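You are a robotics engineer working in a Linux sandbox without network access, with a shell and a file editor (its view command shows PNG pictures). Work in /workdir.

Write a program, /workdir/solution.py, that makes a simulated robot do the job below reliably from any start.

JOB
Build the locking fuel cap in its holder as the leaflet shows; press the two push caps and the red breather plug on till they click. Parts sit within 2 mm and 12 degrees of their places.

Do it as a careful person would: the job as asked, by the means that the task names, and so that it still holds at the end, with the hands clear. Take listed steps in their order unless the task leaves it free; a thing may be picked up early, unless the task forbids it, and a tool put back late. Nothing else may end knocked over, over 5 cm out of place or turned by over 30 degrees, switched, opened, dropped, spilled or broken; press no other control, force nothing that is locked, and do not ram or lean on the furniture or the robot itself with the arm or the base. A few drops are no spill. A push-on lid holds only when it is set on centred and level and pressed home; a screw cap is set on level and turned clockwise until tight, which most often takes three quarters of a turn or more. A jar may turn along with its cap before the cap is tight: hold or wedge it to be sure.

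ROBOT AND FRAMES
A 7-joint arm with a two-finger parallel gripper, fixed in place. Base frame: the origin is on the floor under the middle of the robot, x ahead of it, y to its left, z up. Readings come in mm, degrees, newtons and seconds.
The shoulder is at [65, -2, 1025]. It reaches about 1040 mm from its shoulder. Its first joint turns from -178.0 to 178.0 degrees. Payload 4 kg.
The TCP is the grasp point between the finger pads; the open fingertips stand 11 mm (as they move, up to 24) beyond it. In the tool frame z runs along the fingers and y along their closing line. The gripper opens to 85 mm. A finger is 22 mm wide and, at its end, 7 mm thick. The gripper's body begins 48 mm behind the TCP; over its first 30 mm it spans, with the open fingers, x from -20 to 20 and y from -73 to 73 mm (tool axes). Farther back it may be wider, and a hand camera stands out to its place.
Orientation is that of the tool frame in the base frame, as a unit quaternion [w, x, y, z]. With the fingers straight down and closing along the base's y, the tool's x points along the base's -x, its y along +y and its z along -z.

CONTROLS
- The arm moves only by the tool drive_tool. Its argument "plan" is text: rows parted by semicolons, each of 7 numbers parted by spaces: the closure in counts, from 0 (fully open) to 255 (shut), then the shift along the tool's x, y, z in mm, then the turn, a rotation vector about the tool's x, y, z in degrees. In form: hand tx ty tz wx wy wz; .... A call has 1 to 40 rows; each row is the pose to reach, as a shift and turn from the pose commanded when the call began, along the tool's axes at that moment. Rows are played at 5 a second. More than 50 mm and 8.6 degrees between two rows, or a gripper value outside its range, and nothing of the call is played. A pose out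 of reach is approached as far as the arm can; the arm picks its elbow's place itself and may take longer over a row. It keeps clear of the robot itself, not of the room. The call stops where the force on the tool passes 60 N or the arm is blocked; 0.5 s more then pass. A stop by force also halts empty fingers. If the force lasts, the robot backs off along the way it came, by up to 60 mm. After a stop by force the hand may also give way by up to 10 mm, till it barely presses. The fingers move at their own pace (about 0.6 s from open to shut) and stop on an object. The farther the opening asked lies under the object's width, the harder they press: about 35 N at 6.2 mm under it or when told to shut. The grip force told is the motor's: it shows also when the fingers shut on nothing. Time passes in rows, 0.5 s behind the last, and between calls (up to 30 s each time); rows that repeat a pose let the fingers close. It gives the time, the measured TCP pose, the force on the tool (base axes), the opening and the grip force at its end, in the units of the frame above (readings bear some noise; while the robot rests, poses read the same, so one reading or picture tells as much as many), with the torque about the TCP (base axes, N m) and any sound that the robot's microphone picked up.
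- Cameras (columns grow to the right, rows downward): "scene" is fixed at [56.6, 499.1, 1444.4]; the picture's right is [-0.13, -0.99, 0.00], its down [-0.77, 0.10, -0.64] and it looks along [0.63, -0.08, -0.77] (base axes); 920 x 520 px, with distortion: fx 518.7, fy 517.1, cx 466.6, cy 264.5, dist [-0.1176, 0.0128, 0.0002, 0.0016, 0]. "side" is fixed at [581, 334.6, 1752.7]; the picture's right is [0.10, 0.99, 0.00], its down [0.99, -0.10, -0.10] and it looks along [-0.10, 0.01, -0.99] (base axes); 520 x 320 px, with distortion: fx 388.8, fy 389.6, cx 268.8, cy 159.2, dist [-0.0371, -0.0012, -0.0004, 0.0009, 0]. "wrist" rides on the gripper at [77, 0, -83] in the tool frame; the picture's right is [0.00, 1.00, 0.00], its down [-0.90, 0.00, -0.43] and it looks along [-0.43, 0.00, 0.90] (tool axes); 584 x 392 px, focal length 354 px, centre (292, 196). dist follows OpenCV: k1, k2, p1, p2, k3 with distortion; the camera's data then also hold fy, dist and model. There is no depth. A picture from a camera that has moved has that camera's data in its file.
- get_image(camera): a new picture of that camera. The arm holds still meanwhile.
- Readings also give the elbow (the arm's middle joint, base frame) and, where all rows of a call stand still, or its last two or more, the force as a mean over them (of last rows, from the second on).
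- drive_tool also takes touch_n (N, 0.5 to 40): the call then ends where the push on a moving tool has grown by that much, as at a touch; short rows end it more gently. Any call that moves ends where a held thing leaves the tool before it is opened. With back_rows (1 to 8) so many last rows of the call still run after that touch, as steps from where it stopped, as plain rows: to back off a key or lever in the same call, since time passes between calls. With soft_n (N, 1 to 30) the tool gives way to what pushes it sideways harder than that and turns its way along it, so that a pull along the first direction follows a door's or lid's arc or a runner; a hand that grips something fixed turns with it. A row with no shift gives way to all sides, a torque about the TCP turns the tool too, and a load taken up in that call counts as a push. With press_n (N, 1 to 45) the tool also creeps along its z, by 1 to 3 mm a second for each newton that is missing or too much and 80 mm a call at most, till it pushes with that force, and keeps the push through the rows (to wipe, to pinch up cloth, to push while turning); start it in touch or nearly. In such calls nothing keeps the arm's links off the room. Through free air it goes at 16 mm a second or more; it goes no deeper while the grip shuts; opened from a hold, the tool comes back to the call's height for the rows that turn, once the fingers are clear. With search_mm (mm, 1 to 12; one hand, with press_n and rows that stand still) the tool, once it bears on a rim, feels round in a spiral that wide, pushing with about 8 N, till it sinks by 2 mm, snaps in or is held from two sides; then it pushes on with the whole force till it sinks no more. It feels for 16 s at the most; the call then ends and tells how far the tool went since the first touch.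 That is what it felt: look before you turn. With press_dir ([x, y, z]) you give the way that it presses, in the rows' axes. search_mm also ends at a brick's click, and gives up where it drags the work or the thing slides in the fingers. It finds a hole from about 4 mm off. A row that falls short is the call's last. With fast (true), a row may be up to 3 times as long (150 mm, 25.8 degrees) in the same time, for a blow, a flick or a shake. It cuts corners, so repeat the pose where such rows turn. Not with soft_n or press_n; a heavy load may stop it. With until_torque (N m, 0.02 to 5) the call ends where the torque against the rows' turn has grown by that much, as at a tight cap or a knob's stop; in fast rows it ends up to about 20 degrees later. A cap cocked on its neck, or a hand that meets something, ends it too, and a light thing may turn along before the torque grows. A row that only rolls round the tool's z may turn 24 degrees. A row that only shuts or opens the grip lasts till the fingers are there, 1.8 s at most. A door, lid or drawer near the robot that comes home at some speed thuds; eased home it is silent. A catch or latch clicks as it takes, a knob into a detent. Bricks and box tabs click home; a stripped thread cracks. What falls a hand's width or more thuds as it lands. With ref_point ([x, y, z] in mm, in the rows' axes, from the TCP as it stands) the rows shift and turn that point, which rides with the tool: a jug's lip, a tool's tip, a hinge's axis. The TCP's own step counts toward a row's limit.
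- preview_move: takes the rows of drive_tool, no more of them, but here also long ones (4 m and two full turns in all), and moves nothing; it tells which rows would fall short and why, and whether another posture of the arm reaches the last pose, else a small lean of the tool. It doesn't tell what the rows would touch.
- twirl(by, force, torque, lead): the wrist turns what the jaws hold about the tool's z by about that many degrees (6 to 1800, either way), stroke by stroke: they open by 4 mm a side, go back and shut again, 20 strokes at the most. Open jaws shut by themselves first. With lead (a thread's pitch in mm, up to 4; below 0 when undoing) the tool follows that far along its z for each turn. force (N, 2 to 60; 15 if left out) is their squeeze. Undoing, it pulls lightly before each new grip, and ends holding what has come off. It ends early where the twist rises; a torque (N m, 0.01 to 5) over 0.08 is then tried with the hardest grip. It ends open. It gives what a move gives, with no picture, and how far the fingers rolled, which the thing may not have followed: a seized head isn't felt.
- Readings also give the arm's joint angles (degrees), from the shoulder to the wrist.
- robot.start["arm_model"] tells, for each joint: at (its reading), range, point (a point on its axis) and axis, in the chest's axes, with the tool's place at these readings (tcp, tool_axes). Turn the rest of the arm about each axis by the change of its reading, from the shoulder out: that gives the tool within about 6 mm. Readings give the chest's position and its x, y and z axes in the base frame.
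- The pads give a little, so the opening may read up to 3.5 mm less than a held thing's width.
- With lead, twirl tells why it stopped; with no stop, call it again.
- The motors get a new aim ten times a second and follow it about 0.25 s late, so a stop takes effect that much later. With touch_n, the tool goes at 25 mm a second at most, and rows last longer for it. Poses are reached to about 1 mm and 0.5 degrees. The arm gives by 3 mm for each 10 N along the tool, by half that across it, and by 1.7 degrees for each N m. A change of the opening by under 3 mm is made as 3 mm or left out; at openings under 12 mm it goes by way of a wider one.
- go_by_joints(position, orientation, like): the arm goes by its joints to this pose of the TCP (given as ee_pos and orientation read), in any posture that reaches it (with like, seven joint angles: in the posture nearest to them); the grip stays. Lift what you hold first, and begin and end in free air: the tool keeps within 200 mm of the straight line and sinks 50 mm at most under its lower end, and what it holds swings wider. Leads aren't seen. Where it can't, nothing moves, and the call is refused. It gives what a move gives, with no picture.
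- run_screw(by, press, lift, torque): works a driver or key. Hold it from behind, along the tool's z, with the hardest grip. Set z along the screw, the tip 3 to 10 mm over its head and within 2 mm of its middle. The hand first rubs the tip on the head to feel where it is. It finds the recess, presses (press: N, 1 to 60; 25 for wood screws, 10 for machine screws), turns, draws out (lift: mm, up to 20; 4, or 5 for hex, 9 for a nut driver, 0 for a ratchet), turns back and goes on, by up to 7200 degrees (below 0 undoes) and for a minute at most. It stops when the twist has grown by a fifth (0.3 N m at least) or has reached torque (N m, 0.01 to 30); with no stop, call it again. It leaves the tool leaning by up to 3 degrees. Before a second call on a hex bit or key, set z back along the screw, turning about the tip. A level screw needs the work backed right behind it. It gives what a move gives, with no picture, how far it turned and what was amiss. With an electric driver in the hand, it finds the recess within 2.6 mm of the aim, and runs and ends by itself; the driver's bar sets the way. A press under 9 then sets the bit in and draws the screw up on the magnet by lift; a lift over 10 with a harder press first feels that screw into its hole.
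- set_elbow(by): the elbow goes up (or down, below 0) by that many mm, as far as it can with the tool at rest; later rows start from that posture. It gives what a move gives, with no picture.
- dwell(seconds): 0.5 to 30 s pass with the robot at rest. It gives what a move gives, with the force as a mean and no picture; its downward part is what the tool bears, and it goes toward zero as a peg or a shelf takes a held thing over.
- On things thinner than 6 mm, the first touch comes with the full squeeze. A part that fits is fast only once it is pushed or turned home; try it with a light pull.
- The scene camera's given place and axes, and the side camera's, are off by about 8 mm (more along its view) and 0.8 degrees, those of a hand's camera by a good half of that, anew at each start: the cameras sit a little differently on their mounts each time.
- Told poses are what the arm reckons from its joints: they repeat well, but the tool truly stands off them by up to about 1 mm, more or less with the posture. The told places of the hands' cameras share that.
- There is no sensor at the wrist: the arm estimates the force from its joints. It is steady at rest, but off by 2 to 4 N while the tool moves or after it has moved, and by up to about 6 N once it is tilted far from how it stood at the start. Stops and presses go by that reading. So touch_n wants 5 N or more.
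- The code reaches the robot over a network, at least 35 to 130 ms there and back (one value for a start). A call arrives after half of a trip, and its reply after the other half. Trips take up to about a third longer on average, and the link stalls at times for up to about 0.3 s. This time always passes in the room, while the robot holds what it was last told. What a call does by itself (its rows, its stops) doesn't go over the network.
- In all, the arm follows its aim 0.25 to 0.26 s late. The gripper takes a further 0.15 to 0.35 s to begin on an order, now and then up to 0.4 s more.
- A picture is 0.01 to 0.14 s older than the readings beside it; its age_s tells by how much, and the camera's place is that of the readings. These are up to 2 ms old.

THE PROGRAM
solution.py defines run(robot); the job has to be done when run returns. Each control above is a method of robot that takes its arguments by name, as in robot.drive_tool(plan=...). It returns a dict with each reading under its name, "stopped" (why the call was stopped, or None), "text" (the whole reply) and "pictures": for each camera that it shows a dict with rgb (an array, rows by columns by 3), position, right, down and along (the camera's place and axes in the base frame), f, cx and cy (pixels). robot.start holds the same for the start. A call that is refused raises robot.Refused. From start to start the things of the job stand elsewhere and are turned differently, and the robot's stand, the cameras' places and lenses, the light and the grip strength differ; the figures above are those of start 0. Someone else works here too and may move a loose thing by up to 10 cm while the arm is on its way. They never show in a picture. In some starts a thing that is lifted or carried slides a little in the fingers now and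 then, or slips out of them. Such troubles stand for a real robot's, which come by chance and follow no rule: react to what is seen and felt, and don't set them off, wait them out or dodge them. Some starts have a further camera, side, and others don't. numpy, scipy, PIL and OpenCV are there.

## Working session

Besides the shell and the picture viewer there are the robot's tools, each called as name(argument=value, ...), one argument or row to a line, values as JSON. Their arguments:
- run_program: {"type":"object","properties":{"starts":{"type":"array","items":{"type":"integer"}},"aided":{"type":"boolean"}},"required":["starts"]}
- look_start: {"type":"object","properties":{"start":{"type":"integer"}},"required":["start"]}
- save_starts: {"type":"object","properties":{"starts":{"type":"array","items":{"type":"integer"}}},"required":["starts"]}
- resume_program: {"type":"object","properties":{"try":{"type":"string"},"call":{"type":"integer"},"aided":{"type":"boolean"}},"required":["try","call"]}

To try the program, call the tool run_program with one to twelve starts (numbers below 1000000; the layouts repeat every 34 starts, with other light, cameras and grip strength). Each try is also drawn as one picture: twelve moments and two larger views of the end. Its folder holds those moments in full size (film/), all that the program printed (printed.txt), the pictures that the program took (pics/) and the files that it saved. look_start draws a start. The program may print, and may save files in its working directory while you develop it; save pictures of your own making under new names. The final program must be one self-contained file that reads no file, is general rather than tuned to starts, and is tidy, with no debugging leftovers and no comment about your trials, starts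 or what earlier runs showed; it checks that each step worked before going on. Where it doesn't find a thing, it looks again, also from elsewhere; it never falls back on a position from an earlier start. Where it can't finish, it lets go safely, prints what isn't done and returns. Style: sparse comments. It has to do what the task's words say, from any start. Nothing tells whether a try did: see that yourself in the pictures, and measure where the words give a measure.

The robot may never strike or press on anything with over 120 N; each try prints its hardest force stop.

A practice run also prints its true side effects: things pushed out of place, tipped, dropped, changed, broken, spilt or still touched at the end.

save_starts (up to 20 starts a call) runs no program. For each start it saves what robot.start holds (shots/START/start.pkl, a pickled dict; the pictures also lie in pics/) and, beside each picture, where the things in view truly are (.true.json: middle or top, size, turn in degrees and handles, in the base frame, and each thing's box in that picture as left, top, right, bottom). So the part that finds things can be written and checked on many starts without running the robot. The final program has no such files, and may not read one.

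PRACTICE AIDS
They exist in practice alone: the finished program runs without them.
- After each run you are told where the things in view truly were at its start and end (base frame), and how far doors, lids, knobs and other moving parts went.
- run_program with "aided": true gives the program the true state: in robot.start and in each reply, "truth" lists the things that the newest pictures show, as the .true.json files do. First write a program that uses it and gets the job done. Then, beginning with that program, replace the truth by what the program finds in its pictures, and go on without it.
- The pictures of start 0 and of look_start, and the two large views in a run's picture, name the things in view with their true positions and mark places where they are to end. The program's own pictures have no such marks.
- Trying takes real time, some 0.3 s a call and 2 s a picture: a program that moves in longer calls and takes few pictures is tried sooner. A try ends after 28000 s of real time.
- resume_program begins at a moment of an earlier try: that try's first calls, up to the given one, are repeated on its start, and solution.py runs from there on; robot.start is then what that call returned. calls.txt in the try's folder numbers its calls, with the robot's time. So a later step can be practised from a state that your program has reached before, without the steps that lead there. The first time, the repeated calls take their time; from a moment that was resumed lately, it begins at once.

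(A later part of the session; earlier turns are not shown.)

run_program(
  starts=[2040,2041,2042,2043,2044,2045,2046,2047,2048,2049,2050,2051],
)

```text
start 2040: the program ran to its end; ended at 734 s after 442 calls; force stops 0; side effects: none; picture: runs/065_start2040/film.png
truly, at the start (base frame, mm): fuel cap barrel middle [412.0, 339.0, 755.0], turned -75.0 degrees; seal spring middle [364.0, 548.0, 763.0], turned -58.0 degrees; seal plate middle [415.0, 466.0, 761.0], turned -58.0 degrees; rubber gasket middle [282.0, 497.0, 762.0], turned -58.0 degrees; latch body middle [503.0, 573.0, 749.0], turned 21.0 degrees; drive cam middle [602.0, 267.0, 745.0], turned -11.0 degrees; brass latch middle [717.0, 197.0, 757.0], turned -50.0 degrees; brass latch middle [748.0, 148.0, 757.0], turned -64.0 degrees; latch cover middle [748.0, 249.0, 761.0], turned -48.0 degrees; push cap middle [491.0, 318.0, 745.0], turned 162.0 degrees; push cap middle [486.0, 269.0, 745.0], turned 7.0 degrees; breather plug middle [571.0, 458.0, 746.0], turned 97.0 degrees; ring board middle [348.0, 481.0, 751.0], turned -58.0 degrees; fuel cap shell middle [557.0, 359.0, 771.0], turned -45.0 degrees
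truly, at the end (base frame, mm): fuel cap barrel middle [558.0, 360.0, 768.0], turned -45.0 degrees; seal spring middle [558.0, 359.0, 756.0], turned -74.0 degrees; seal plate middle [557.0, 360.0, 760.0], turned -72.0 degrees; rubber gasket middle [558.0, 360.0, 764.0], turned -58.0 degrees; latch body middle [558.0, 359.0, 776.0], turned -45.0 degrees; drive cam middle [558.0, 359.0, 779.0], turned -45.0 degrees; brass latch middle [546.0, 371.0, 779.0], turned 135.0 degrees; brass latch middle [570.0, 347.0, 779.0], turned -45.0 degrees; latch cover middle [558.0, 360.0, 786.0], turned -44.0 degrees; push cap middle [547.0, 349.0, 792.0], turned 162.0 degrees; push cap middle [568.0, 370.0, 792.0], turned 22.0 degrees; breather plug middle [558.0, 360.0, 790.0], turned 113.0 degrees; fuel cap shell middle [558.0, 359.0, 771.0], turned -44.0 degrees; latch board middle [733.0, 175.0, 751.0], turned -58.0 degrees; ring board middle [348.0, 482.0, 751.0], turned -58.0 degrees; leaflet middle [692.0, 647.0, 873.0], turned -44.0 degrees
The fuel cap is built.

start 2041: the program ran to its end; ended at 873 s after 537 calls; force stops 0; side effects: none; picture: runs/065_start2041/film.png
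truly, at the start (base frame, mm): fuel cap barrel middle [614.0, 470.0, 755.0], turned 45.0 degrees; seal spring middle [309.0, 576.0, 763.0], turned -65.0 degrees; seal plate middle [349.0, 489.0, 761.0], turned -65.0 degrees; rubber gasket middle [222.0, 536.0, 762.0], turned -65.0 degrees; latch body middle [426.0, 322.0, 749.0], turned -76.0 degrees; drive cam middle [492.0, 504.0, 745.0], turned 15.0 degrees; brass latch middle [632.0, 198.0, 757.0], turned -64.0 degrees; brass latch middle [650.0, 143.0, 757.0], turned -78.0 degrees; latch cover middle [675.0, 240.0, 761.0], turned -62.0 degrees; push cap middle [364.0, 304.0, 745.0], turned -98.0 degrees; push cap middle [670.0, 379.0, 745.0], turned 169.0 degrees; breather plug middle [630.0, 101.0, 758.0], turned 92.0 degrees; latch board middle [642.0, 172.0, 751.0], turned -72.0 degrees
truly, at the end (base frame, mm): fuel cap barrel middle [522.0, 395.0, 768.0], turned -45.0 degrees; seal spring middle [522.0, 395.0, 756.0], turned -88.0 degrees; seal plate middle [522.0, 395.0, 760.0], turned -94.0 degrees; rubber gasket middle [523.0, 395.0, 764.0], turned -58.0 degrees; latch body middle [522.0, 395.0, 776.0], turned 135.0 degrees; drive cam middle [522.0, 394.0, 779.0], turned -45.0 degrees; brass latch middle [510.0, 408.0, 779.0], turned 136.0 degrees; brass latch middle [535.0, 383.0, 779.0], turned -46.0 degrees; latch cover middle [522.0, 395.0, 786.0], turned -45.0 degrees; push cap middle [532.0, 405.0, 792.0], turned -116.0 degrees; push cap middle [512.0, 384.0, 792.0], turned -175.0 degrees; breather plug middle [522.0, 395.0, 790.0], turned 143.0 degrees; fuel cap shell middle [522.0, 395.0, 771.0], turned -45.0 degrees; leaflet middle [649.0, 636.0, 873.0], turned -44.0 degrees; latch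 board middle [642.0, 172.0, 751.0], turned -72.0 degrees; ring board middle [286.0, 513.0, 751.0], turned -65.0 degrees
Trying again, as a part slipped out.
Trying again, as the plug has moved in the fingers.
The fuel cap is built.

start 2042: the program ran to its end; ended at 728 s after 458 calls; force stops 0; side effects: none; picture: runs/065_start2042/film.png
truly, at the start (base frame, mm): fuel cap barrel middle [471.0, 378.0, 755.0], turned 138.0 degrees; seal spring middle [357.0, 581.0, 763.0], turned -34.0 degrees; seal plate middle [436.0, 527.0, 761.0], turned -34.0 degrees; rubber gasket middle [303.0, 501.0, 762.0], turned -34.0 degrees; latch body middle [427.0, 305.0, 749.0], turned -42.0 degrees; drive cam middle [786.0, 149.0, 745.0], turned 88.0 degrees; brass latch middle [594.0, 116.0, 757.0], turned -47.0 degrees; brass latch middle [627.0, 68.0, 757.0], turned -61.0 degrees; latch cover middle [622.0, 169.0, 761.0], turned -45.0 degrees; push cap middle [455.0, 199.0, 745.0], turned 51.0 degrees; push cap middle [523.0, 221.0, 745.0], turned 32.0 degrees; breather plug middle [597.0, 2.0, 758.0], turned 143.0 degrees; fuel cap shell middle [522.0, 324.0, 771.0], turned -45.0 degrees; ring board middle [370.0, 514.0, 751.0], turned -34.0 degrees; latch board middle [611.0, 94.0, 751.0], turned -55.0 degrees; leaflet middle [700.0, 575.0, 873.0], turned -36.0 degrees
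truly, at the end (base frame, mm): fuel cap barrel middle [522.0, 324.0, 768.0], turned 135.0 degrees; seal spring middle [522.0, 324.0, 756.0], turned -52.0 degrees; seal plate middle [522.0, 324.0, 760.0], turned -48.0 degrees; rubber gasket middle [523.0, 324.0, 764.0], turned -66.0 degrees; latch body middle [523.0, 324.0, 776.0], turned -45.0 degrees; drive cam middle [522.0, 324.0, 779.0], turned 137.0 degrees; brass latch middle [510.0, 336.0, 779.0], turned 134.0 degrees; brass latch middle [535.0, 312.0, 779.0], turned -44.0 degrees; latch cover middle [523.0, 324.0, 786.0], turned -44.0 degrees; push cap middle [512.0, 314.0, 792.0], turned 65.0 degrees; push cap middle [532.0, 335.0, 792.0], turned 65.0 degrees; breather plug middle [523.0, 324.0, 790.0], turned -171.0 degrees; fuel cap shell middle [522.0, 324.0, 771.0], turned -44.0 degrees; ring board middle [370.0, 514.0, 751.0], turned -34.0 degrees; latch board middle [611.0, 94.0, 751.0], turned -55.0 degrees; leaflet middle [700.0, 575.0, 873.0], turned -36.0 degrees
The fuel cap is built.

start 2043: the program ran to its end; ended at 860 s after 515 calls; force stops 0; side effects: none; picture: runs/065_start2043/film.png
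truly, at the start (base frame, mm): fuel cap barrel middle [771.0, 48.0, 755.0], turned 45.0 degrees; seal spring middle [341.0, 551.0, 763.0], turned -49.0 degrees; seal plate middle [404.0, 478.0, 761.0], turned -49.0 degrees; rubber gasket middle [268.0, 489.0, 762.0], turned -49.0 degrees; latch body middle [552.0, 518.0, 749.0], turned 25.0 degrees; drive cam middle [680.0, 403.0, 745.0], turned 106.0 degrees; brass latch middle [657.0, 234.0, 757.0], turned -33.0 degrees; brass latch middle [700.0, 196.0, 757.0], turned -47.0 degrees; latch cover middle [671.0, 292.0, 761.0], turned -31.0 degrees; push cap middle [731.0, 81.0, 745.0], turned 90.0 degrees; push cap middle [498.0, 202.0, 745.0], turned -165.0 degrees; breather plug middle [842.0, 189.0, 746.0], turned -151.0 degrees; ring board middle [336.0, 483.0, 751.0], turned -49.0 degrees; fuel cap shell middle [557.0, 359.0, 771.0], turned -45.0 degrees
truly, at the end (base frame, mm): fuel cap barrel middle [558.0, 360.0, 768.0], turned 136.0 degrees; seal spring middle [557.0, 360.0, 756.0], turned -24.0 degrees; seal plate middle [558.0, 360.0, 760.0], turned -63.0 degrees; rubber gasket middle [558.0, 359.0, 764.0], turned -49.0 degrees; latch body middle [558.0, 359.0, 776.0], turned -45.0 degrees; drive cam middle [558.0, 359.0, 779.0], turned 136.0 degrees; brass latch middle [570.0, 347.0, 779.0], turned -45.0 degrees; brass latch middle [545.0, 372.0, 779.0], turned 135.0 degrees; latch cover middle [558.0, 359.0, 786.0], turned 136.0 degrees; push cap middle [547.0, 349.0, 792.0], turned 135.0 degrees; push cap middle [568.0, 370.0, 792.0], turned -150.0 degrees; breather plug middle [558.0, 359.0, 790.0], turned -16.0 degrees; fuel cap shell middle [558.0, 359.0, 771.0], turned -44.0 degrees; latch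 board middle [679.0, 217.0, 751.0], turned -41.0 degrees; ring board middle [336.0, 483.0, 751.0], turned -49.0 degrees; leaflet middle [752.0, 576.0, 873.0], turned -44.0 degrees
The fuel cap is built.

start 2044: the program ran to its end; ended at 968 s after 591 calls; force stops 0; side effects: none; picture: runs/065_start2044/film.png
truly, at the start (base frame, mm): fuel cap barrel middle [720.0, 141.0, 755.0], turned 17.0 degrees; seal spring middle [257.0, 538.0, 763.0], turned -53.0 degrees; seal plate middle [315.0, 462.0, 761.0], turned -53.0 degrees; rubber gasket middle [181.0, 480.0, 762.0], turned -53.0 degrees; latch body middle [98.0, 531.0, 749.0], turned -63.0 degrees; drive cam middle [337.0, 262.0, 745.0], turned -73.0 degrees; brass latch middle [533.0, 212.0, 757.0], turned -37.0 degrees; brass latch middle [573.0, 170.0, 757.0], turned -51.0 degrees; latch cover middle [552.0, 269.0, 761.0], turned -35.0 degrees; push cap middle [656.0, 386.0, 745.0], turned 171.0 degrees; push cap middle [414.0, 234.0, 745.0], turned -58.0 degrees; breather plug middle [716.0, 382.0, 746.0], turned 119.0 degrees; fuel cap shell middle [416.0, 359.0, 771.0], turned -45.0 degrees; latch board middle [554.0, 193.0, 751.0], turned -45.0 degrees
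truly, at the end (base frame, mm): fuel cap barrel middle [416.0, 359.0, 768.0], turned -46.0 degrees; seal spring middle [416.0, 360.0, 756.0], turned -82.0 degrees; seal plate middle [416.0, 359.0, 760.0], turned -71.0 degrees; rubber gasket middle [417.0, 360.0, 764.0], turned -112.0 degrees; latch body middle [416.0, 359.0, 776.0], turned 135.0 degrees; drive cam middle [416.0, 360.0, 779.0], turned -46.0 degrees; brass latch middle [404.0, 372.0, 779.0], turned 135.0 degrees; brass latch middle [428.0, 347.0, 779.0], turned -46.0 degrees; latch cover middle [416.0, 359.0, 786.0], turned -45.0 degrees; push cap middle [426.0, 370.0, 792.0], turned 126.0 degrees; push cap middle [406.0, 349.0, 792.0], turned -117.0 degrees; breather plug middle [416.0, 359.0, 790.0], turned 155.0 degrees; fuel cap shell middle [416.0, 359.0, 771.0], turned -45.0 degrees; ring board middle [248.0, 471.0, 751.0], turned -53.0 degrees; leaflet middle [521.0, 607.0, 873.0], turned -49.0 degrees; latch board middle [554.0, 193.0, 751.0], turned -45.0 degrees
Trying again, as a part slipped out.
Trying again, as the latch isn't where it was.
Trying again, as the latch didn't come up.
Trying again, as the plug didn't come up.
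Trying again, as the arm was stopped.
The fuel cap is built.

start 2045: the program ran to its end; ended at 895 s after 511 calls; force stops 0; side effects: none; picture: runs/065_start2045/film.png
truly, at the start (base frame, mm): fuel cap barrel middle [610.0, 415.0, 755.0], turned -60.0 degrees; seal spring middle [378.0, 463.0, 763.0], turned -27.0 degrees; seal plate middle [463.0, 420.0, 761.0], turned -27.0 degrees; rubber gasket middle [334.0, 378.0, 762.0], turned -27.0 degrees; latch body middle [380.0, 544.0, 749.0], turned -168.0 degrees; drive cam middle [842.0, 108.0, 757.0], turned -173.0 degrees; brass latch middle [727.0, 153.0, 757.0], turned -32.0 degrees; brass latch middle [771.0, 116.0, 757.0], turned -46.0 degrees; latch cover middle [740.0, 212.0, 761.0], turned -30.0 degrees; push cap middle [665.0, 258.0, 745.0], turned 117.0 degrees; push cap middle [563.0, 182.0, 745.0], turned -105.0 degrees; breather plug middle [478.0, 246.0, 746.0], turned -58.0 degrees; ring board middle [399.0, 399.0, 751.0], turned -27.0 degrees; fuel cap shell middle [557.0, 288.0, 771.0], turned -45.0 degrees
truly, at the end (base frame, mm): fuel cap barrel middle [558.0, 289.0, 768.0], turned -44.0 degrees; seal spring middle [558.0, 289.0, 756.0], turned -41.0 degrees; seal plate middle [558.0, 289.0, 760.0], turned -42.0 degrees; rubber gasket middle [558.0, 289.0, 764.0], turned -72.0 degrees; latch body middle [558.0, 289.0, 776.0], turned 135.0 degrees; drive cam middle [558.0, 289.0, 779.0], turned 136.0 degrees; brass latch middle [570.0, 277.0, 779.0], turned -44.0 degrees; brass latch middle [545.0, 301.0, 779.0], turned 134.0 degrees; latch cover middle [558.0, 289.0, 786.0], turned -45.0 degrees; push cap middle [547.0, 278.0, 792.0], turned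 130.0 degrees; push cap middle [568.0, 299.0, 792.0], turned -104.0 degrees; breather plug middle [558.0, 289.0, 790.0], turned -41.0 degrees; fuel cap shell middle [558.0, 289.0, 771.0], turned -45.0 degrees; ring board middle [398.0, 399.0, 751.0], turned -27.0 degrees; latch board middle [749.0, 137.0, 751.0], turned -40.0 degrees; leaflet middle [769.0, 470.0, 873.0], turned -51.0 degrees
The fuel cap is built.

start 2046: the program ran to its end; ended at 782 s after 490 calls; force stops 0; side effects: none; picture: runs/065_start2046/film.png
truly, at the start (base frame, mm): fuel cap barrel middle [673.0, 219.0, 747.0], turned -156.0 degrees; seal spring middle [440.0, 471.0, 763.0], turned -43.0 degrees; seal plate middle [510.0, 405.0, 761.0], turned -43.0 degrees; rubber gasket middle [375.0, 401.0, 762.0], turned -43.0 degrees; latch body middle [310.0, 456.0, 749.0], turned -95.0 degrees; drive cam middle [651.0, 344.0, 745.0], turned -102.0 degrees; brass latch middle [639.0, 76.0, 757.0], turned -35.0 degrees; brass latch middle [681.0, 36.0, 757.0], turned -49.0 degrees; latch cover middle [656.0, 134.0, 761.0], turned -33.0 degrees; push cap middle [496.0, 175.0, 745.0], turned -90.0 degrees; push cap middle [551.0, -18.0, 745.0], turned -40.0 degrees; breather plug middle [811.0, -67.0, 746.0], turned 166.0 degrees; latch board middle [660.0, 59.0, 751.0], turned -43.0 degrees
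truly, at the end (base frame, mm): fuel cap barrel middle [593.0, 253.0, 768.0], turned -45.0 degrees; seal spring middle [593.0, 253.0, 756.0], turned -73.0 degrees; seal plate middle [593.0, 253.0, 760.0], turned -57.0 degrees; rubber gasket middle [593.0, 254.0, 764.0], turned -77.0 degrees; latch body middle [593.0, 253.0, 776.0], turned 134.0 degrees; brass latch middle [581.0, 266.0, 779.0], turned 135.0 degrees; brass latch middle [605.0, 241.0, 779.0], turned -46.0 degrees; latch cover middle [593.0, 253.0, 786.0], turned 135.0 degrees; push cap middle [583.0, 243.0, 792.0], turned -71.0 degrees; push cap middle [603.0, 264.0, 792.0], turned 6.0 degrees; breather plug middle [593.0, 253.0, 790.0], turned -149.0 degrees; fuel cap shell middle [593.0, 253.0, 771.0], turned -45.0 degrees; latch board middle [660.0, 59.0, 751.0], turned -43.0 degrees; ring board middle [443.0, 403.0, 751.0], turned -43.0 degrees; leaflet middle [742.0, 474.0, 873.0], turned -38.0 degrees
The fuel cap is built.

start 2047: the program ran to its end; ended at 868 s after 555 calls; force stops 0; side effects: none; picture: runs/065_start2047/film.png
truly, at the start (base frame, mm): fuel cap barrel middle [675.0, 406.0, 755.0], turned 164.0 degrees; seal spring middle [382.0, 492.0, 763.0], turned -51.0 degrees; seal plate middle [443.0, 418.0, 761.0], turned -51.0 degrees; rubber gasket middle [307.0, 431.0, 762.0], turned -51.0 degrees; latch body middle [534.0, 555.0, 749.0], turned 179.0 degrees; drive cam middle [804.0, -25.0, 745.0], turned 88.0 degrees; brass latch middle [624.0, 126.0, 757.0], turned -28.0 degrees; brass latch middle [671.0, 92.0, 757.0], turned -42.0 degrees; latch cover middle [634.0, 186.0, 761.0], turned -26.0 degrees; push cap middle [549.0, 109.0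, 757.0], turned 72.0 degrees; push cap middle [601.0, 428.0, 745.0], turned -80.0 degrees; breather plug middle [678.0, 264.0, 747.0], turned 20.0 degrees; ring board middle [375.0, 424.0, 751.0], turned -51.0 degrees; fuel cap shell middle [593.0, 324.0, 771.0], turned -45.0 degrees; latch board middle [648.0, 111.0, 751.0], turned -36.0 degrees
truly, at the end (base frame, mm): fuel cap barrel middle [593.0, 324.0, 768.0], turned 138.0 degrees; seal spring middle [593.0, 324.0, 756.0], turned 9.0 degrees; seal plate middle [593.0, 324.0, 760.0], turned -63.0 degrees; rubber gasket middle [594.0, 324.0, 764.0], turned -94.0 degrees; latch body middle [593.0, 324.0, 776.0], turned 138.0 degrees; drive cam middle [594.0, 324.0, 779.0], turned 138.0 degrees; brass latch middle [581.0, 335.0, 779.0], turned 138.0 degrees; brass latch middle [606.0, 312.0, 779.0], turned -42.0 degrees; latch cover middle [593.0, 323.0, 786.0], turned -42.0 degrees; push cap middle [603.0, 335.0, 792.0], turned 99.0 degrees; push cap middle [583.0, 313.0, 792.0], turned -78.0 degrees; breather plug middle [594.0, 323.0, 791.0], turned -38.0 degrees; fuel cap shell middle [593.0, 324.0, 771.0], turned -42.0 degrees; latch board middle [648.0, 111.0, 751.0], turned -36.0 degrees; ring board middle [375.0, 424.0, 751.0], turned -51.0 degrees; leaflet middle [863.0, 468.0, 873.0], turned -52.0 degrees
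Trying again, as the shell came up with the spring.
Trying again, as a part slipped out.
Trying again, as a part slipped out.
The plug is in its place and was pressed hard, but no click was heard.
The fuel cap is built.

start 2048: the program ran to its end; ended at 906 s after 549 calls; force stops 0; side effects: none; picture: runs/065_start2048/film.png
truly, at the start (base frame, mm): fuel cap barrel middle [654.0, 276.0, 755.0], turned -84.0 degrees; seal spring middle [370.0, 424.0, 763.0], turned -44.0 degrees; seal plate middle [438.0, 357.0, 761.0], turned -44.0 degrees; rubber gasket middle [303.0, 355.0, 762.0], turned -44.0 degrees; latch body middle [648.0, 363.0, 749.0], turned -27.0 degrees; drive cam middle [807.0, 248.0, 745.0], turned -160.0 degrees; brass latch middle [686.0, 114.0, 757.0], turned -43.0 degrees; brass latch middle [722.0, 68.0, 757.0], turned -57.0 degrees; latch cover middle [711.0, 168.0, 761.0], turned -41.0 degrees; push cap middle [632.0, 212.0, 745.0], turned -23.0 degrees; push cap middle [533.0, 0.0, 745.0], turned 127.0 degrees; breather plug middle [524.0, 96.0, 746.0], turned -159.0 degrees; latch board middle [705.0, 93.0, 751.0], turned -51.0 degrees
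truly, at the end (base frame, mm): fuel cap barrel middle [558.0, 289.0, 768.0], turned -45.0 degrees; seal spring middle [558.0, 289.0, 756.0], turned -68.0 degrees; seal plate middle [558.0, 288.0, 760.0], turned -58.0 degrees; rubber gasket middle [558.0, 289.0, 764.0], turned -13.0 degrees; latch body middle [558.0, 289.0, 776.0], turned -44.0 degrees; drive cam middle [557.0, 289.0, 779.0], turned -45.0 degrees; brass latch middle [545.0, 301.0, 779.0], turned 137.0 degrees; brass latch middle [570.0, 277.0, 779.0], turned -44.0 degrees; latch cover middle [558.0, 289.0, 786.0], turned -44.0 degrees; push cap middle [547.0, 278.0, 792.0], turned -4.0 degrees; push cap middle [568.0, 299.0, 792.0], turned 175.0 degrees; breather plug middle [558.0, 289.0, 790.0], turned 133.0 degrees; fuel cap shell middle [558.0, 289.0, 771.0], turned -44.0 degrees; ring board middle [371.0, 356.0, 751.0], turned -44.0 degrees; latch board middle [705.0, 93.0, 751.0], turned -51.0 degrees; leaflet middle [804.0, 472.0, 873.0], turned -54.0 degrees
Trying again, as the cover didn't come up.
The fuel cap is built.

start 2049: the program ran to its end; ended at 756 s after 483 calls; force stops 0; side effects: none; picture: runs/065_start2049/film.png
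truly, at the start (base frame, mm): fuel cap barrel middle [574.0, 206.0, 755.0], turned -170.0 degrees; seal spring middle [284.0, 597.0, 763.0], turned -14.0 degrees; seal plate middle [377.0, 575.0, 761.0], turned -14.0 degrees; rubber gasket middle [261.0, 504.0, 762.0], turned -14.0 degrees; latch body middle [488.0, 317.0, 749.0], turned 124.0 degrees; drive cam middle [746.0, 170.0, 745.0], turned -144.0 degrees; brass latch middle [639.0, 318.0, 757.0], turned -37.0 degrees; brass latch middle [680.0, 276.0, 757.0], turned -51.0 degrees; latch cover middle [658.0, 375.0, 761.0], turned -35.0 degrees; push cap middle [805.0, 228.0, 745.0], turned 80.0 degrees; breather plug middle [693.0, 94.0, 746.0], turned 137.0 degrees; ring board middle [319.0, 539.0, 751.0], turned -14.0 degrees
truly, at the end (base frame, mm): fuel cap barrel middle [522.0, 465.0, 768.0], turned 136.0 degrees; seal spring middle [522.0, 466.0, 756.0], turned -35.0 degrees; seal plate middle [523.0, 466.0, 760.0], turned -29.0 degrees; rubber gasket middle [522.0, 466.0, 764.0], turned -60.0 degrees; latch body middle [522.0, 465.0, 776.0], turned 135.0 degrees; drive cam middle [522.0, 465.0, 779.0], turned -45.0 degrees; brass latch middle [535.0, 453.0, 779.0], turned -44.0 degrees; brass latch middle [510.0, 478.0, 779.0], turned 135.0 degrees; latch cover middle [522.0, 466.0, 786.0], turned -45.0 degrees; push cap middle [512.0, 455.0, 792.0], turned 95.0 degrees; push cap middle [532.0, 476.0, 792.0], turned 159.0 degrees; breather plug middle [522.0, 466.0, 790.0], turned 174.0 degrees; fuel cap shell middle [522.0, 466.0, 771.0], turned -45.0 degrees; latch board middle [660.0, 299.0, 751.0], turned -45.0 degrees; ring board middle [319.0, 539.0, 751.0], turned -14.0 degrees; leaflet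 middle [704.0, 699.0, 873.0], turned -42.0 degrees
The fuel cap is built.

start 2050: the program ran to its end; ended at 739 s after 448 calls; force stops 0; side effects: none; picture: runs/065_start2050/film.png
truly, at the start (base frame, mm): fuel cap barrel middle [682.0, 166.0, 767.0], turned -57.0 degrees; seal spring middle [344.0, 471.0, 763.0], turned -34.0 degrees; seal plate middle [423.0, 417.0, 761.0], turned -34.0 degrees; rubber gasket middle [290.0, 392.0, 762.0], turned -34.0 degrees; latch body middle [550.0, 472.0, 749.0], turned 131.0 degrees; drive cam middle [449.0, 285.0, 745.0], turned -14.0 degrees; brass latch middle [698.0, 125.0, 757.0], turned -49.0 degrees; brass latch middle [729.0, 76.0, 757.0], turned -63.0 degrees; latch cover middle [728.0, 177.0, 761.0], turned -47.0 degrees; push cap middle [652.0, 289.0, 745.0], turned -105.0 degrees; push cap middle [634.0, 142.0, 757.0], turned -168.0 degrees; breather plug middle [736.0, 7.0, 758.0], turned 103.0 degrees
truly, at the end (base frame, mm): fuel cap barrel middle [558.0, 289.0, 768.0], turned -42.0 degrees; seal spring middle [557.0, 289.0, 756.0], turned -66.0 degrees; seal plate middle [558.0, 289.0, 760.0], turned -49.0 degrees; rubber gasket middle [558.0, 289.0, 764.0], turned -20.0 degrees; latch body middle [558.0, 289.0, 776.0], turned 137.0 degrees; drive cam middle [557.0, 289.0, 779.0], turned -43.0 degrees; brass latch middle [545.0, 300.0, 779.0], turned 137.0 degrees; brass latch middle [570.0, 277.0, 779.0], turned -43.0 degrees; latch cover middle [558.0, 289.0, 786.0], turned -43.0 degrees; push cap middle [548.0, 278.0, 792.0], turned -88.0 degrees; push cap middle [568.0, 299.0, 792.0], turned -148.0 degrees; breather plug middle [558.0, 289.0, 790.0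], turned 150.0 degrees; fuel cap shell middle [558.0, 289.0, 771.0], turned -43.0 degrees; latch board middle [715.0, 102.0, 751.0], turned -57.0 degrees; ring board middle [357.0, 404.0, 751.0], turned -34.0 degrees; leaflet middle [838.0, 414.0, 873.0], turned -51.0 degrees
Trying again, as the latch didn't come up.
The fuel cap is built.

start 2051: the program ran to its end; ended at 705 s after 442 calls; force stops 0; side effects: none; picture: runs/065_start2051/film.png
truly, at the start (base frame, mm): fuel cap barrel middle [587.0, 28.0, 755.0], turned 8.0 degrees; seal spring middle [258.0, 506.0, 763.0], turned -22.0 degrees; seal plate middle [347.0, 470.0, 761.0], turned -22.0 degrees; rubber gasket middle [222.0, 417.0, 762.0], turned -22.0 degrees; latch body middle [444.0, 272.0, 749.0], turned -19.0 degrees; drive cam middle [346.0, 266.0, 745.0], turned -36.0 degrees; brass latch middle [650.0, 193.0, 757.0], turned -12.0 degrees; brass latch middle [705.0, 173.0, 757.0], turned -26.0 degrees; latch cover middle [643.0, 252.0, 761.0], turned -10.0 degrees; push cap middle [427.0, 146.0, 745.0], turned 62.0 degrees; push cap middle [420.0, 361.0, 745.0], turned -30.0 degrees; breather plug middle [523.0, 81.0, 746.0], turned 42.0 degrees
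truly, at the end (base frame, mm): fuel cap barrel middle [522.0, 324.0, 768.0], turned -44.0 degrees; seal spring middle [522.0, 323.0, 756.0], turned -45.0 degrees; seal plate middle [522.0, 324.0, 760.0], turned -52.0 degrees; rubber gasket middle [523.0, 324.0, 764.0], turned -7.0 degrees; latch body middle [522.0, 324.0, 776.0], turned -45.0 degrees; brass latch middle [510.0, 336.0, 779.0], turned 135.0 degrees; brass latch middle [534.0, 312.0, 779.0], turned -45.0 degrees; latch cover middle [522.0, 324.0, 786.0], turned 135.0 degrees; push cap middle [512.0, 314.0, 792.0], turned 76.0 degrees; push cap middle [533.0, 334.0, 792.0], turned -29.0 degrees; breather plug middle [522.0, 324.0, 790.0], turned 71.0 degrees; fuel cap shell middle [522.0, 324.0, 771.0], turned -45.0 degrees; latch board middle [677.0, 185.0, 751.0], turned -20.0 degrees; ring board middle [285.0, 443.0, 751.0], turned -22.0 degrees; leaflet middle [651.0, 608.0, 873.0], turned -55.0 degrees
The fuel cap is built.
```

```bash
cd /workdir; ls runs | tail -15; ls runs/065_start2047; cat runs/065_start2047/printed.txt; tail -40 runs/065_start2047/calls.txt | cut -c1-260
```

```text
064_start352
064_start358
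064_start364
065_start2040
065_start2041
065_start2042
065_start2043
065_start2044
065_start2045
065_start2046
065_start2047
065_start2048
065_start2049
065_start2050
065_start2051
calls.txt
film
film.png
pics
printed.txt
solution.py
Trying again, as the shell came up with the spring.
Trying again, as a part slipped out.
Trying again, as a part slipped out.
The plug is in its place and was pressed hard, but no click was heard.
The fuel cap is built.
516 809.7 s drive_tool
517 811.5 s drive_tool
518 811.5 s get_image
519 813.1 s drive_tool
520 814.5 s drive_tool
521 814.5 s get_image
522 816.5 s drive_tool
523 816.6 s get_image
524 817.8 s drive_tool
525 817.9 s get_image
526 818.8 s drive_tool
527 820.8 s drive_tool
528 821.6 s drive_tool
529 822.9 s drive_tool
530 824.1 s drive_tool
531 825.4 s drive_tool
532 827.4 s drive_tool
533 829.0 s drive_tool
534 829.1 s get_image
535 832.9 s drive_tool
536 833.0 s get_image
537 835.4 s drive_tool
538 836.5 s drive_tool
539 837.9 s drive_tool
540 839.3 s drive_tool
541 841.0 s drive_tool
542 844.9 s drive_tool
543 844.9 s get_image
544 848.8 s drive_tool
545 848.8 s get_image
546 851.2 s drive_tool
547 852.2 s drive_tool
548 853.6 s drive_tool
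549 855.0 s drive_tool
550 856.9 s drive_tool
551 860.8 s drive_tool
552 860.8 s get_image
553 864.7 s drive_tool
554 864.7 s get_image
555 867.5 s drive_tool
```

```bash
cd /workdir; cat src/i_job.py
```

```text
class Job:
    def __init__(self, robot):
        self.arm = Arm(robot)
        self.eye = Eye(self.arm)
        self.scene = self.hand = self.grasp = None
        self.todo, self.play, self.presses, self.draws = list(STEPS), {}, 0, 0

    def overhead(self, azimuth, out=585):
        """A view straight down on the bench at this bearing and distance from the shoulder, reached in an arc."""
        start = heading(self.arm.now[:3, 3] - self.arm.base)
        for bearing in np.linspace(start, azimuth, int(abs(azimuth - start) / 50) + 2)[1:]:
            at = self.arm.base + apply(spin(Z, bearing), (out, 0, 105))
            T = self.eye.viewpoint(at, 0, bearing - 90, angle_between(self.eye.mount[:3, 2], Z))
            if self.hand:
                self.hand.travel(T)
            elif not self.arm.follow([T]):
                raise Trouble(self.arm.mishap)
        return self.eye.look()

    def find_holder(self):
        arm = self.arm
        first = np.clip(heading(arm.now[:3, 3] - arm.base), -90, 90)
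        arm.grip(OPEN)
        arm.follow([moved(arm.aim, Z * max(arm.base[2] + 35 - arm.aim[2, 3], 0))])
        arm.unwind(first)
        for offset in (0, 17):
            bearings = [b for b in first + offset + 34 * np.arange(-6, 7) if abs(b) <= 95]
            for azimuth in sorted(bearings, key=lambda b: abs(b - first) + abs(b) / 4):
                holder, score = spot_holder(self.overhead(azimuth))
                if score > 0.5:
                    # At the picture's edge its distance is easily misjudged, so it gets a look from right above.
                    centred = self.overhead(heading(holder[:3, 3] - arm.base))
                    holder, score = best_of([(holder, score), spot_holder(centred)])
                if score > 0.58:
                    return holder
        raise Trouble("the holder wasn't found")

    def set_up(self):
        """Finds the holder, calibrates the camera on it and charts the bench."""
        self.hand, self.eye.fault = None, np.eye(4)
        arm, eye, holder = self.arm, self.eye, self.find_holder()
        azimuth = heading(holder[:3, 3] - arm.base)
        side = 1 if heading(arm.now[:3, 3] - arm.base) < azimuth else -1
        survey = [self.overhead(azimuth + 17 * k * side) for k in range(-2, 3)]
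        sightings = []

        def sight(view, *doubt):
            T, score = sight_holder(view, holder, *doubt)
            if score > 0.5:
                sightings.append((view, inv(view.cam) @ T))
            return eye.calibrate(sightings, holder) if sightings else holder

        def chart():
            for view in survey:
                view.cam = view.told @ eye.fault
            self.scene = Scene(holder, survey)
            self.scene.find_furniture(survey)
            self.hand = Hand(arm, eye, self.scene)

        for k in (2, 1, 3):
            holder = sight(survey[k], 24, 4, 20)
        chart()
        for distance, yaw, tilt in ((200, -66, 10), (155, -46, 0), (170, -126, 0), (160, -206, 0), (300, -226, 10)):
            T = eye.viewpoint(holder[:3, 3] + 20 * Z, distance, azimuth + yaw, tilt)
            if arm.reaches(T) and self.scene.obstacles()(apply(T, hand_points(OPEN)), 20) < 0:
                self.hand.travel(T)
                holder = sight(eye.look(), 16, 2, 16)
        if len(sightings) < 4:
            raise Trouble("the camera couldn't be calibrated on the holder")
        views = [view for view, _ in sightings]
        holder = eye.calibrate(sightings, holder, eye.sight_fingertips(views))
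        chart()
        self.scene.measure_shell(views[-4:])
        self.scene.find_parts(survey, [step.kind for step in self.todo])
        return True

    def search_for(self, kind, near, effort):
        """Looks from above for a part that isn't where it was: nearby at first, then all over the bench."""
        centre = heading((self.scene.holder[:3, 3] if effort else near) - self.arm.base)
        steps = np.arange(-2, 3) * 17 + 8 * (effort % 2) if effort else (-8, 8)
        self.arm.grip(OPEN)
        views = [self.overhead(centre + step * (1 + effort // 3 / 3), (600, 610, 520)[effort % 3]) for step in steps]
        wanted = [step.kind for step in self.todo]
        for part in self.scene.loose:
            wanted.remove(part.kind)
        self.scene.find_parts(views, [k for k in wanted if effort or k is kind])

    def locate(self, step):
        """The step's part, measured from close by; of two like parts, the one that was last handled."""
        scene, kind = self.scene, step.kind
        known = [part for part in scene.loose if part.kind is kind]
        near = known[-1].middle if known else self.arm.now[:3, 3]
        for effort in range(7):
            found = None
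            for part in [part for part in scene.loose if part.kind is kind and part not in known[:-1]][-1:]:
                found = self.inspect(step, part)
                scene.loose.remove(part)
                scene.decoys += [] if found else [(kind, part.middle)]
            if not found and effort in (2, 5):
                found = self.rummage(step, near)
            if found:
                scene.note(found)
                return found
            if effort < 6:
                self.search_for(kind, near, effort)
        raise Failure("the %s wasn't found" % kind.name)

    def inspect(self, step, part):
        """The part as it shows about its supposed place; None if it isn't there."""
        scene = self.scene
        if scene.over_shell(part.middle):
            return self.inspect_shell(step, part, 1, 0.5)
        views = self.hand.look_twice(part.middle)
        if self.hand.failed or self.draws:
            scene.measure_boards(views, part)
        found = scene.examine(views, part)
        return found if scene.credible(found, 0.36, but=part) else None

    def inspect_shell(self, step, part, effort, least):
        scene, kind, middle = self.scene, step.kind, apply(self.scene.shell, 25 * Z)
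        views = self.hand.look_twice(middle, 20 * (effort > 1))
        seated = scene.examine_seat(views, kind, self.seats(step)[0], step.depth)
        plain = self.gap(step, seated) < 1.8 or self.pressable(step, seated) or kind is SPRING
        if plain and seated.score > kind.seated:
            return seated
        found = scene.hunt(views, kind, middle, 48, 21, scene.screens(part, 48), effort)
        if plain and seated.score > max(found.score, 0.55):
            return seated
        return found if found.score > least else None

    def rummage(self, step, near):
        """Looks for a part that may have fallen into the shell or on another part, the nearest first."""
        scene, kind = self.scene, step.kind
        found = self.inspect_shell(step, Part(kind, scene.shell), 4, 0.45)
        for other in sorted(scene.loose, key=lambda other: norm(other.middle - near)) if not found else ():
            at, radius = other.middle + 4 * Z, other.kind.radius + kind.radius
            screens = scene.screens(Part(kind, pose(at)), radius)
            guess = scene.hunt(self.hand.look_twice(at), kind, at, radius, 9, screens)
            if scene.credible(guess, 0.5):
                return guess
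        return found

    def seats(self, step):
        """The step's seats, shifted by the play of the part that they rest on."""
        return [self.play.get(step.parent, np.eye(4)) @ seat for seat in step.seats]

    def gap(self, step, part, tilt=5, astray=1.7):
        """How far the part stands above its seat; endless if it isn't square over it."""
        miss = inv(self.scene.shell @ self.seats(step)[0]) @ part.T
        turned = abs(wrap(yaw_of(miss), part.kind.period)) if part.kind.period else 0
        square = norm(miss[:2, 3]) < astray and part.tilt < (tilt if part.kind.large else 8) and turned < 9
        return miss[2, 3] if square else np.inf

    def pressable(self, step, part):
        """Whether a push from above can bring the part home."""
        if part.kind in RINGS:
            return (self.gap(step, part, 14) if part.kind is SPRING else self.gap(step, part, 26, 5.5)) < 8.5
        return step.proud and self.gap(step, part) < step.proud + 2.6

    def take(self, part, grasp):
        """Grips the part, checking its place on the way down, and lifts it."""
        arm, kind = self.arm, part.kind
        if grasp.risk > 35 and self.draw_out(part):
            raise Trouble("the %s was hemmed in" % kind.name)
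        slack = (1.5, 1.5, 0.01, 0.01, 0.01, 3 if kind.period or 45 < part.tilt < 135 else 0.01)
        arm.grip(grasp.opening)
        self.hand.travel(moved(grasp.T, 28 * Z))
        for lowered in (False, True):
            view, others = self.eye.look(), self.scene.screens(part)
            starts = [grasp.frame] + [T for _, T in search(view, kind.shape, [grasp.frame], 2, others)]
            T, agreement = best_of(fit([view], kind.shape, T, slack, others) for T in starts)
            if agreement < 0.25 or norm((T - grasp.frame)[:3, 3]) > 3.5:
                raise Trouble("the %s isn't where it was" % kind.name)
            grasp.T, grasp.frame = T @ inv(grasp.held), T
            if not lowered:
                arm.follow([placed(grasp.T, [*grasp.T[:2, 3], arm.aim[2, 3]])])
                arm.slide(grasp.T[:3, 3] - arm.aim[:3, 3], 5, touch_n=8)
                if arm.now[2, 3] - grasp.T[2, 3] > grasp.give + 1.2:
                    self.hand.failed.append(grasp.T)
                    raise Trouble("the fingers met something beside the %s" % kind.name)
        if norm((arm.now - grasp.T)[:2, 3]) > 1.2:
            arm.follow([grasp.T])
        self.pinch(part, grasp)
        self.draw_up()

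    def pinch(self, part, grasp):
        """Shuts the fingers on the part; lightly on a thin disc that lies flat, as it pops out of a hard grip."""
        arm, kind = self.arm, part.kind
        lightly = kind.height < 3 and self.scene.obstacles(but=part)(apply(grasp.T, hand_points(grasp.width)), 0.5) > 1
        for squeeze in (1.2, 4.6) if lightly else (9,):
            arm.grip(grasp.grip.least - squeeze)
            if arm.reply["finger_force"] > 2:
                break
        if not grasp.grip.least - 2 < arm.width < grasp.width + 3:
            self.hand.failed.append(grasp.T)
            raise Trouble("the grip on the %s is wrong" % kind.name)
        across, grasp.width = arm.now[:3, 1], np.clip(arm.width, grasp.grip.least, grasp.width)
        grasp.T, grasp.frame = arm.now, moved(grasp.frame, across * (across @ (arm.now - grasp.T)[:3, 3]))
        self.grasp = grasp
        self.scene.loose.remove(part)

    def draw_up(self):
        """Lifts the gripped part. Off the shell it goes by stages, and back down if the shell comes along."""
        arm, grasp, kind = self.arm, self.grasp, self.grasp.kind
        stages = 4 if self.scene.over_shell(grasp.frame[:3, 3]) else 1
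        for _ in range(stages):
            if not arm.slide(28 / stages * Z, 8):
                raise Trouble("the %s didn't come up" % kind.name)
            if stages > 1 and self.scene.shell_lifted(self.eye.look(), [(kind.shape, arm.now @ grasp.held)]):
                self.hand.failed.append(grasp.T)
                arm.slide(grasp.T[:3, 3] - arm.aim[:3, 3], 2, touch_n=8)
                self.let_go(6)
                raise Trouble("the shell came up with the %s" % kind.name)

    def measure_load(self, view, fresh=False):
        """Updates how the part sits in the fingers, where it may have slid down or swung."""
        grasp, kind = self.grasp, self.grasp.kind
        prior, slack = view.tool @ grasp.held, (1, 1, 0.01, 0.01, 0.01, 2 if kind.period else 0.01)
        starts, tolerance = [prior], 1.5 if fresh else 1.0
        if fresh and kind.large:
            starts, tolerance = starts + [T for _, T in search(view, kind.shape, starts, 3)], 4
        T, agreement = best_of(fit([view], kind.shape, P, slack, axes=prior[:3, :3]) for P in starts)
        if kind.shows_swing:
            pads = apply(view.tool, Z * (fingertip(grasp.width) - 2))
            slid = [pose(pads - Z * drop, view.tool[:3, 1] * swing) @ moved(T, -pads)
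                    for swing in (-7, 0, 7) for drop in (0, 2)]
            loose, better = best_of(fit([view], kind.shape, P, (1, 0.5, 1.5, 0.01, 4, 0.01), axes=view.tool[:3, :3])
                                    for P in slid)
            if better > agreement + 0.07:
                T, agreement, tolerance = loose, better, 4
        shows = agreement > (0.15 if kind is BARREL else 0.22)
        if not shows or norm((T - prior)[:3, 3]) > max(tolerance, 3 * (agreement > 0.55)):
            raise Trouble("the %s has moved in the fingers" % kind.name)
        grasp.T, grasp.frame = view.tool, T

    @property
    def load(self):
        return apply(self.grasp.held, self.grasp.kind.hull)

    @property
    def holding(self):
        return self.arm.width > self.grasp.width - 5

    def let_go(self, gap):
        self.arm.slide(Z * max(self.arm.now[2, 3] - self.arm.aim[2, 3], 0))
        self.scene.loose.append(Part(self.grasp.kind, self.arm.now @ self.grasp.held))
        self.arm.grip(max(self.grasp.width, 8.5) + gap)
        self.grasp = None
        self.arm.slide(-8 * self.arm.aim[:3, 2], 4)
        self.arm.lift(32)

    def put_down(self):
        """Sets the held part on the bare bench."""
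        landing = self.hand.landing(self.grasp)
        if landing is None:
            raise Failure("there is no room to put the %s down" % self.grasp.kind.name)
        self.hand.travel(moved(landing, 18 * Z), self.load)
        self.arm.slide(-19.5 * Z, 2.5, touch_n=7)
        self.let_go(self.grasp.grip.gap - 2)

    def relocate(self, part):
        """Moves the part to a free place within easy reach, turning it toward upright. False if it can't be had."""
        stands = part.tilt < (70 if part.kind.large else 45)
        direct = standing_grasps(part, CARRYING_GRIPS[part.kind], (-7, 0, 7)) if stands else righting_grasps(part)
        for grasps in (direct, shifting_grasps(part)):
            for grasp in self.hand.feasible(part, grasps)[:6]:
                if self.hand.landing(grasp, part) is not None:
                    self.take(part, grasp)
                    self.put_down()
                    return True
        return False

    def draw_out(self, part):
        """Slides a small, hemmed-in part into the open under the shut fingertips. False if there is no way to."""
        worthwhile = self.draws < 3 and not part.kind.large and not self.scene.over_shell(part.middle)
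        arm, way = self.arm, worthwhile and self.hand.way_out(part)
        if not way:
            return False
        T, by = way
        self.draws += 1
        arm.grip(0)
        self.hand.travel(moved(T, 18 * Z))
        arm.slide(-20 * Z, 2, touch_n=6)
        arm.push(8, by)
        arm.lift(45)
        part.T = moved(part.T, by)
        return True

    def make_room(self, part):
        """Moves away a loose part that stands close to this one."""
        scene = self.scene
        for other in sorted(scene.loose, key=lambda other: norm(other.middle - part.middle)):
            if other is not part and norm(other.middle - part.middle) < part.kind.radius + other.kind.radius + 35:
                seen = scene.examine(self.hand.look_twice(other.middle), other)
                other.T = seen.T if seen.score > 0.36 else other.T
                if self.relocate(other):
                    scene.loose.sort(key=lambda loose: loose is part)
                    return
        # It may not be the part at all, so it is sought afresh.
        self.hand.failed.clear()
        scene.loose.remove(part)
        scene.decoys.append((part.kind, part.middle))
        raise Trouble("the hand can't get at the %s" % part.kind.name)

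    def align(self, step, seat):
        """Hovers over the seat until picture and part agree; gives the tool's pose with the part seated."""
        arm, scene, kind = self.arm, self.scene, step.kind
        shell, low = scene.shell, step.depth + 3.5
        for k, height in enumerate((max(50 - seat[2, 3], low), low, low, low)):
            hover = moved(shell @ seat @ inv(self.grasp.held), Z * height)
            if k == 0 and norm((hover - arm.aim)[:2, 3]) > 10:
                self.hand.travel(hover, self.load)
            elif not arm.follow([hover], 6):
                raise Trouble(arm.mishap)
            view = self.eye.look()
            self.measure_load(view)
            shell, agreement = scene.shell_in(view, [(kind.shape, self.grasp.frame)])
            if agreement < 0.35:
                raise Trouble("the shell doesn't show as it should")
            goal = shell @ seat @ inv(self.grasp.held)
            if k and norm((goal - hover)[:2, 3]) < 0.3:
                break
        arm.follow([moved(goal, Z * low)], 6)
        return goal

    def insert(self, step, seat):
        arm = self.arm
        for _ in range(3):
            goal = self.align(step, seat)
            lowest = apply(inv(self.scene.shell) @ goal, hand_points(self.grasp.width))[:, 2].min()
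            drop = max(self.grasp.grip.floor - lowest, 0)
            arm.slide(Z * (goal[2, 3] + (drop if drop > 1 else -1) - arm.aim[2, 3]), 1.2, touch_n=7)
            down = goal[2, 3] + max(drop, step.proud) + min(step.depth / 3.5, 1.5)
            for how in ({}, {"search_mm": 2}):
                if arm.now[2, 3] > down and self.holding:
                    arm.push(10, **how)
            if not self.holding:
                raise Trouble("the %s slipped out" % step.kind.name)
            if arm.now[2, 3] < down and norm((arm.now - goal)[:2, 3]) < 5:
                return self.let_go(4 if step.kind is GASKET else 7)
            arm.slide(12 * Z, 4)
        raise Trouble("the %s doesn't go in" % step.kind.name)

    def press(self, step, part):
        """Presses a cap or the plug down with the shut fingertips, a ring with the open ones."""
        arm, kind, seat = self.arm, step.kind, self.seats(step)[0]
        width = 45.4 if kind is SPRING else 47 if kind in RINGS else 0
        frame, astray = self.scene.shell @ shift(*seat[:2, 3], seat[2, 3] + kind.height), np.zeros(3)
        if kind in (PLATE, GASKET) and norm((part.T - frame)[:2, 3]) > 1.5:
            # The ring has caught on the inner wall, and is drawn to the middle under the fingertips.
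            astray = np.r_[(part.T - frame)[:2, 3], 0]
            frame = pose(frame[:3, 3], Z * (heading(astray) + 90))
        for yaw in (0, 90) if kind in RINGS else (0,):
            poses = [frame @ fingertips_at(yaw + flip, 0, 0, width) for flip in (0, 180)]
            home = min(poses, key=self.hand.awkwardness)
            arm.grip(width)
            self.hand.travel(moved(home, 18 * Z + astray * (yaw == 0)))
            arm.slide(-18 * Z, 2, touch_n=8)
            if astray.any() and yaw == 0:
                arm.push(8, -astray)
            for force in (16, 23, 30, 37, 44, 45):
                arm.push(force)
                if arm.now[2, 3] - home[2, 3] < 0.4 if kind in RINGS else arm.clicks:
                    break
            arm.lift(45)

    def mount(self, step, part):
        """Takes the part to its seat, or first to a better place if the hand can't do that at once."""
        for grasp in self.hand.feasible(part, standing_grasps(part, step.grips)) if part.tilt < 45 else ():
            seat = self.hand.seat_for(grasp, self.seats(step))
            if seat is not None:
                self.take(part, grasp)
                self.measure_load(self.eye.look(), fresh=True)
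                self.arm.clicks = self.presses = 0
                return self.insert(step, seat)
        if not self.relocate(part) and not self.draw_out(part):
            self.make_room(part)

    def accept(self, step, part):
        """Counts the part to the assembly, and notes how it sits within its play."""
        seat, T = step.seats[0], inv(self.scene.shell) @ part.T
        turn = wrap(yaw_of(T) - yaw_of(seat), 180)
        self.play[step.kind] = pose(np.r_[np.clip((T - seat)[:2, 3], -0.35, 0.35), 0], Z * np.clip(turn, -3, 3))
        self.scene.assembly.append((step.kind.shape, pose((*T[:2, 3], seat[2, 3]), Z * yaw_of(T))))
        self.scene.loose.remove(part)

    def advance(self, step):
        """Looks at the step's part and does what it needs next. True once it is home."""
        part = self.locate(step)
        silent = part.kind in (CAP, PLUG) and not self.arm.clicks
        if self.gap(step, part) < 1.8 and (not step.proud or self.presses >= (2 if silent else 1)):
            if silent:
                print("The %s is in its place and was pressed hard, but no click was heard." % part.kind.name)
            self.accept(step, part)
            return True
        if self.pressable(step, part) and self.presses < 3:
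            self.presses += 1
            self.press(step, part)
        else:
            self.mount(step, part)
        return False

    def recover(self):
        """Rises clear. What the fingers still hold is put down; what they lost is sought under them."""
        arm, grasp = self.arm, self.grasp
        if not grasp:
            arm.grip(max(arm.width, 9) + 4)
        arm.lift(30)
        if grasp:
            T = arm.now @ grasp.held
            if self.holding:
                return self.put_down()
            self.scene.loose.append(Part(grasp.kind, pose((*T[:2, 3], self.scene.ground(T[:3, 3])))))
            self.grasp = None

    def persist(self, times, action, *arguments):
        """Repeats the action, recovering from troubles, till it gives True. False if it never does."""
        troubled = False
        for _ in range(times):
            try:
                if troubled:
                    self.recover()
                troubled = False
                if action(*arguments):
                    return True
            except Trouble as trouble:
                print("Trying again, as %s." % trouble)
                troubled = True
        return False

    def build(self):
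        if not self.persist(3, self.set_up):
            raise Failure("the bench couldn't be surveyed")
        while self.todo:
            self.presses = self.draws = self.arm.clicks = 0
            if not self.persist(24, self.advance, self.todo[0]):
                raise Failure("the %s couldn't be fitted" % self.todo[0].kind.name)
            self.todo.pop(0)
        self.arm.lift(60)

    def give_up(self):
        """Leaves nothing in the fingers and the hand clear of the work."""
        try:
            self.recover()
        except (Trouble, Failure):
            self.arm.slide(-300 * Z, 4, touch_n=7)
            self.let_go(12)
        self.arm.lift(60)


def run(robot):
    job = Job(robot)
    try:
        job.build()
        print("The fuel cap is built.")
    except (Trouble, Failure, robot.Refused) as trouble:
        print("Stopped, as %s. Not fitted: %s." % (trouble, ", ".join(step.kind.name for step in job.todo)))
        job.give_up()
```

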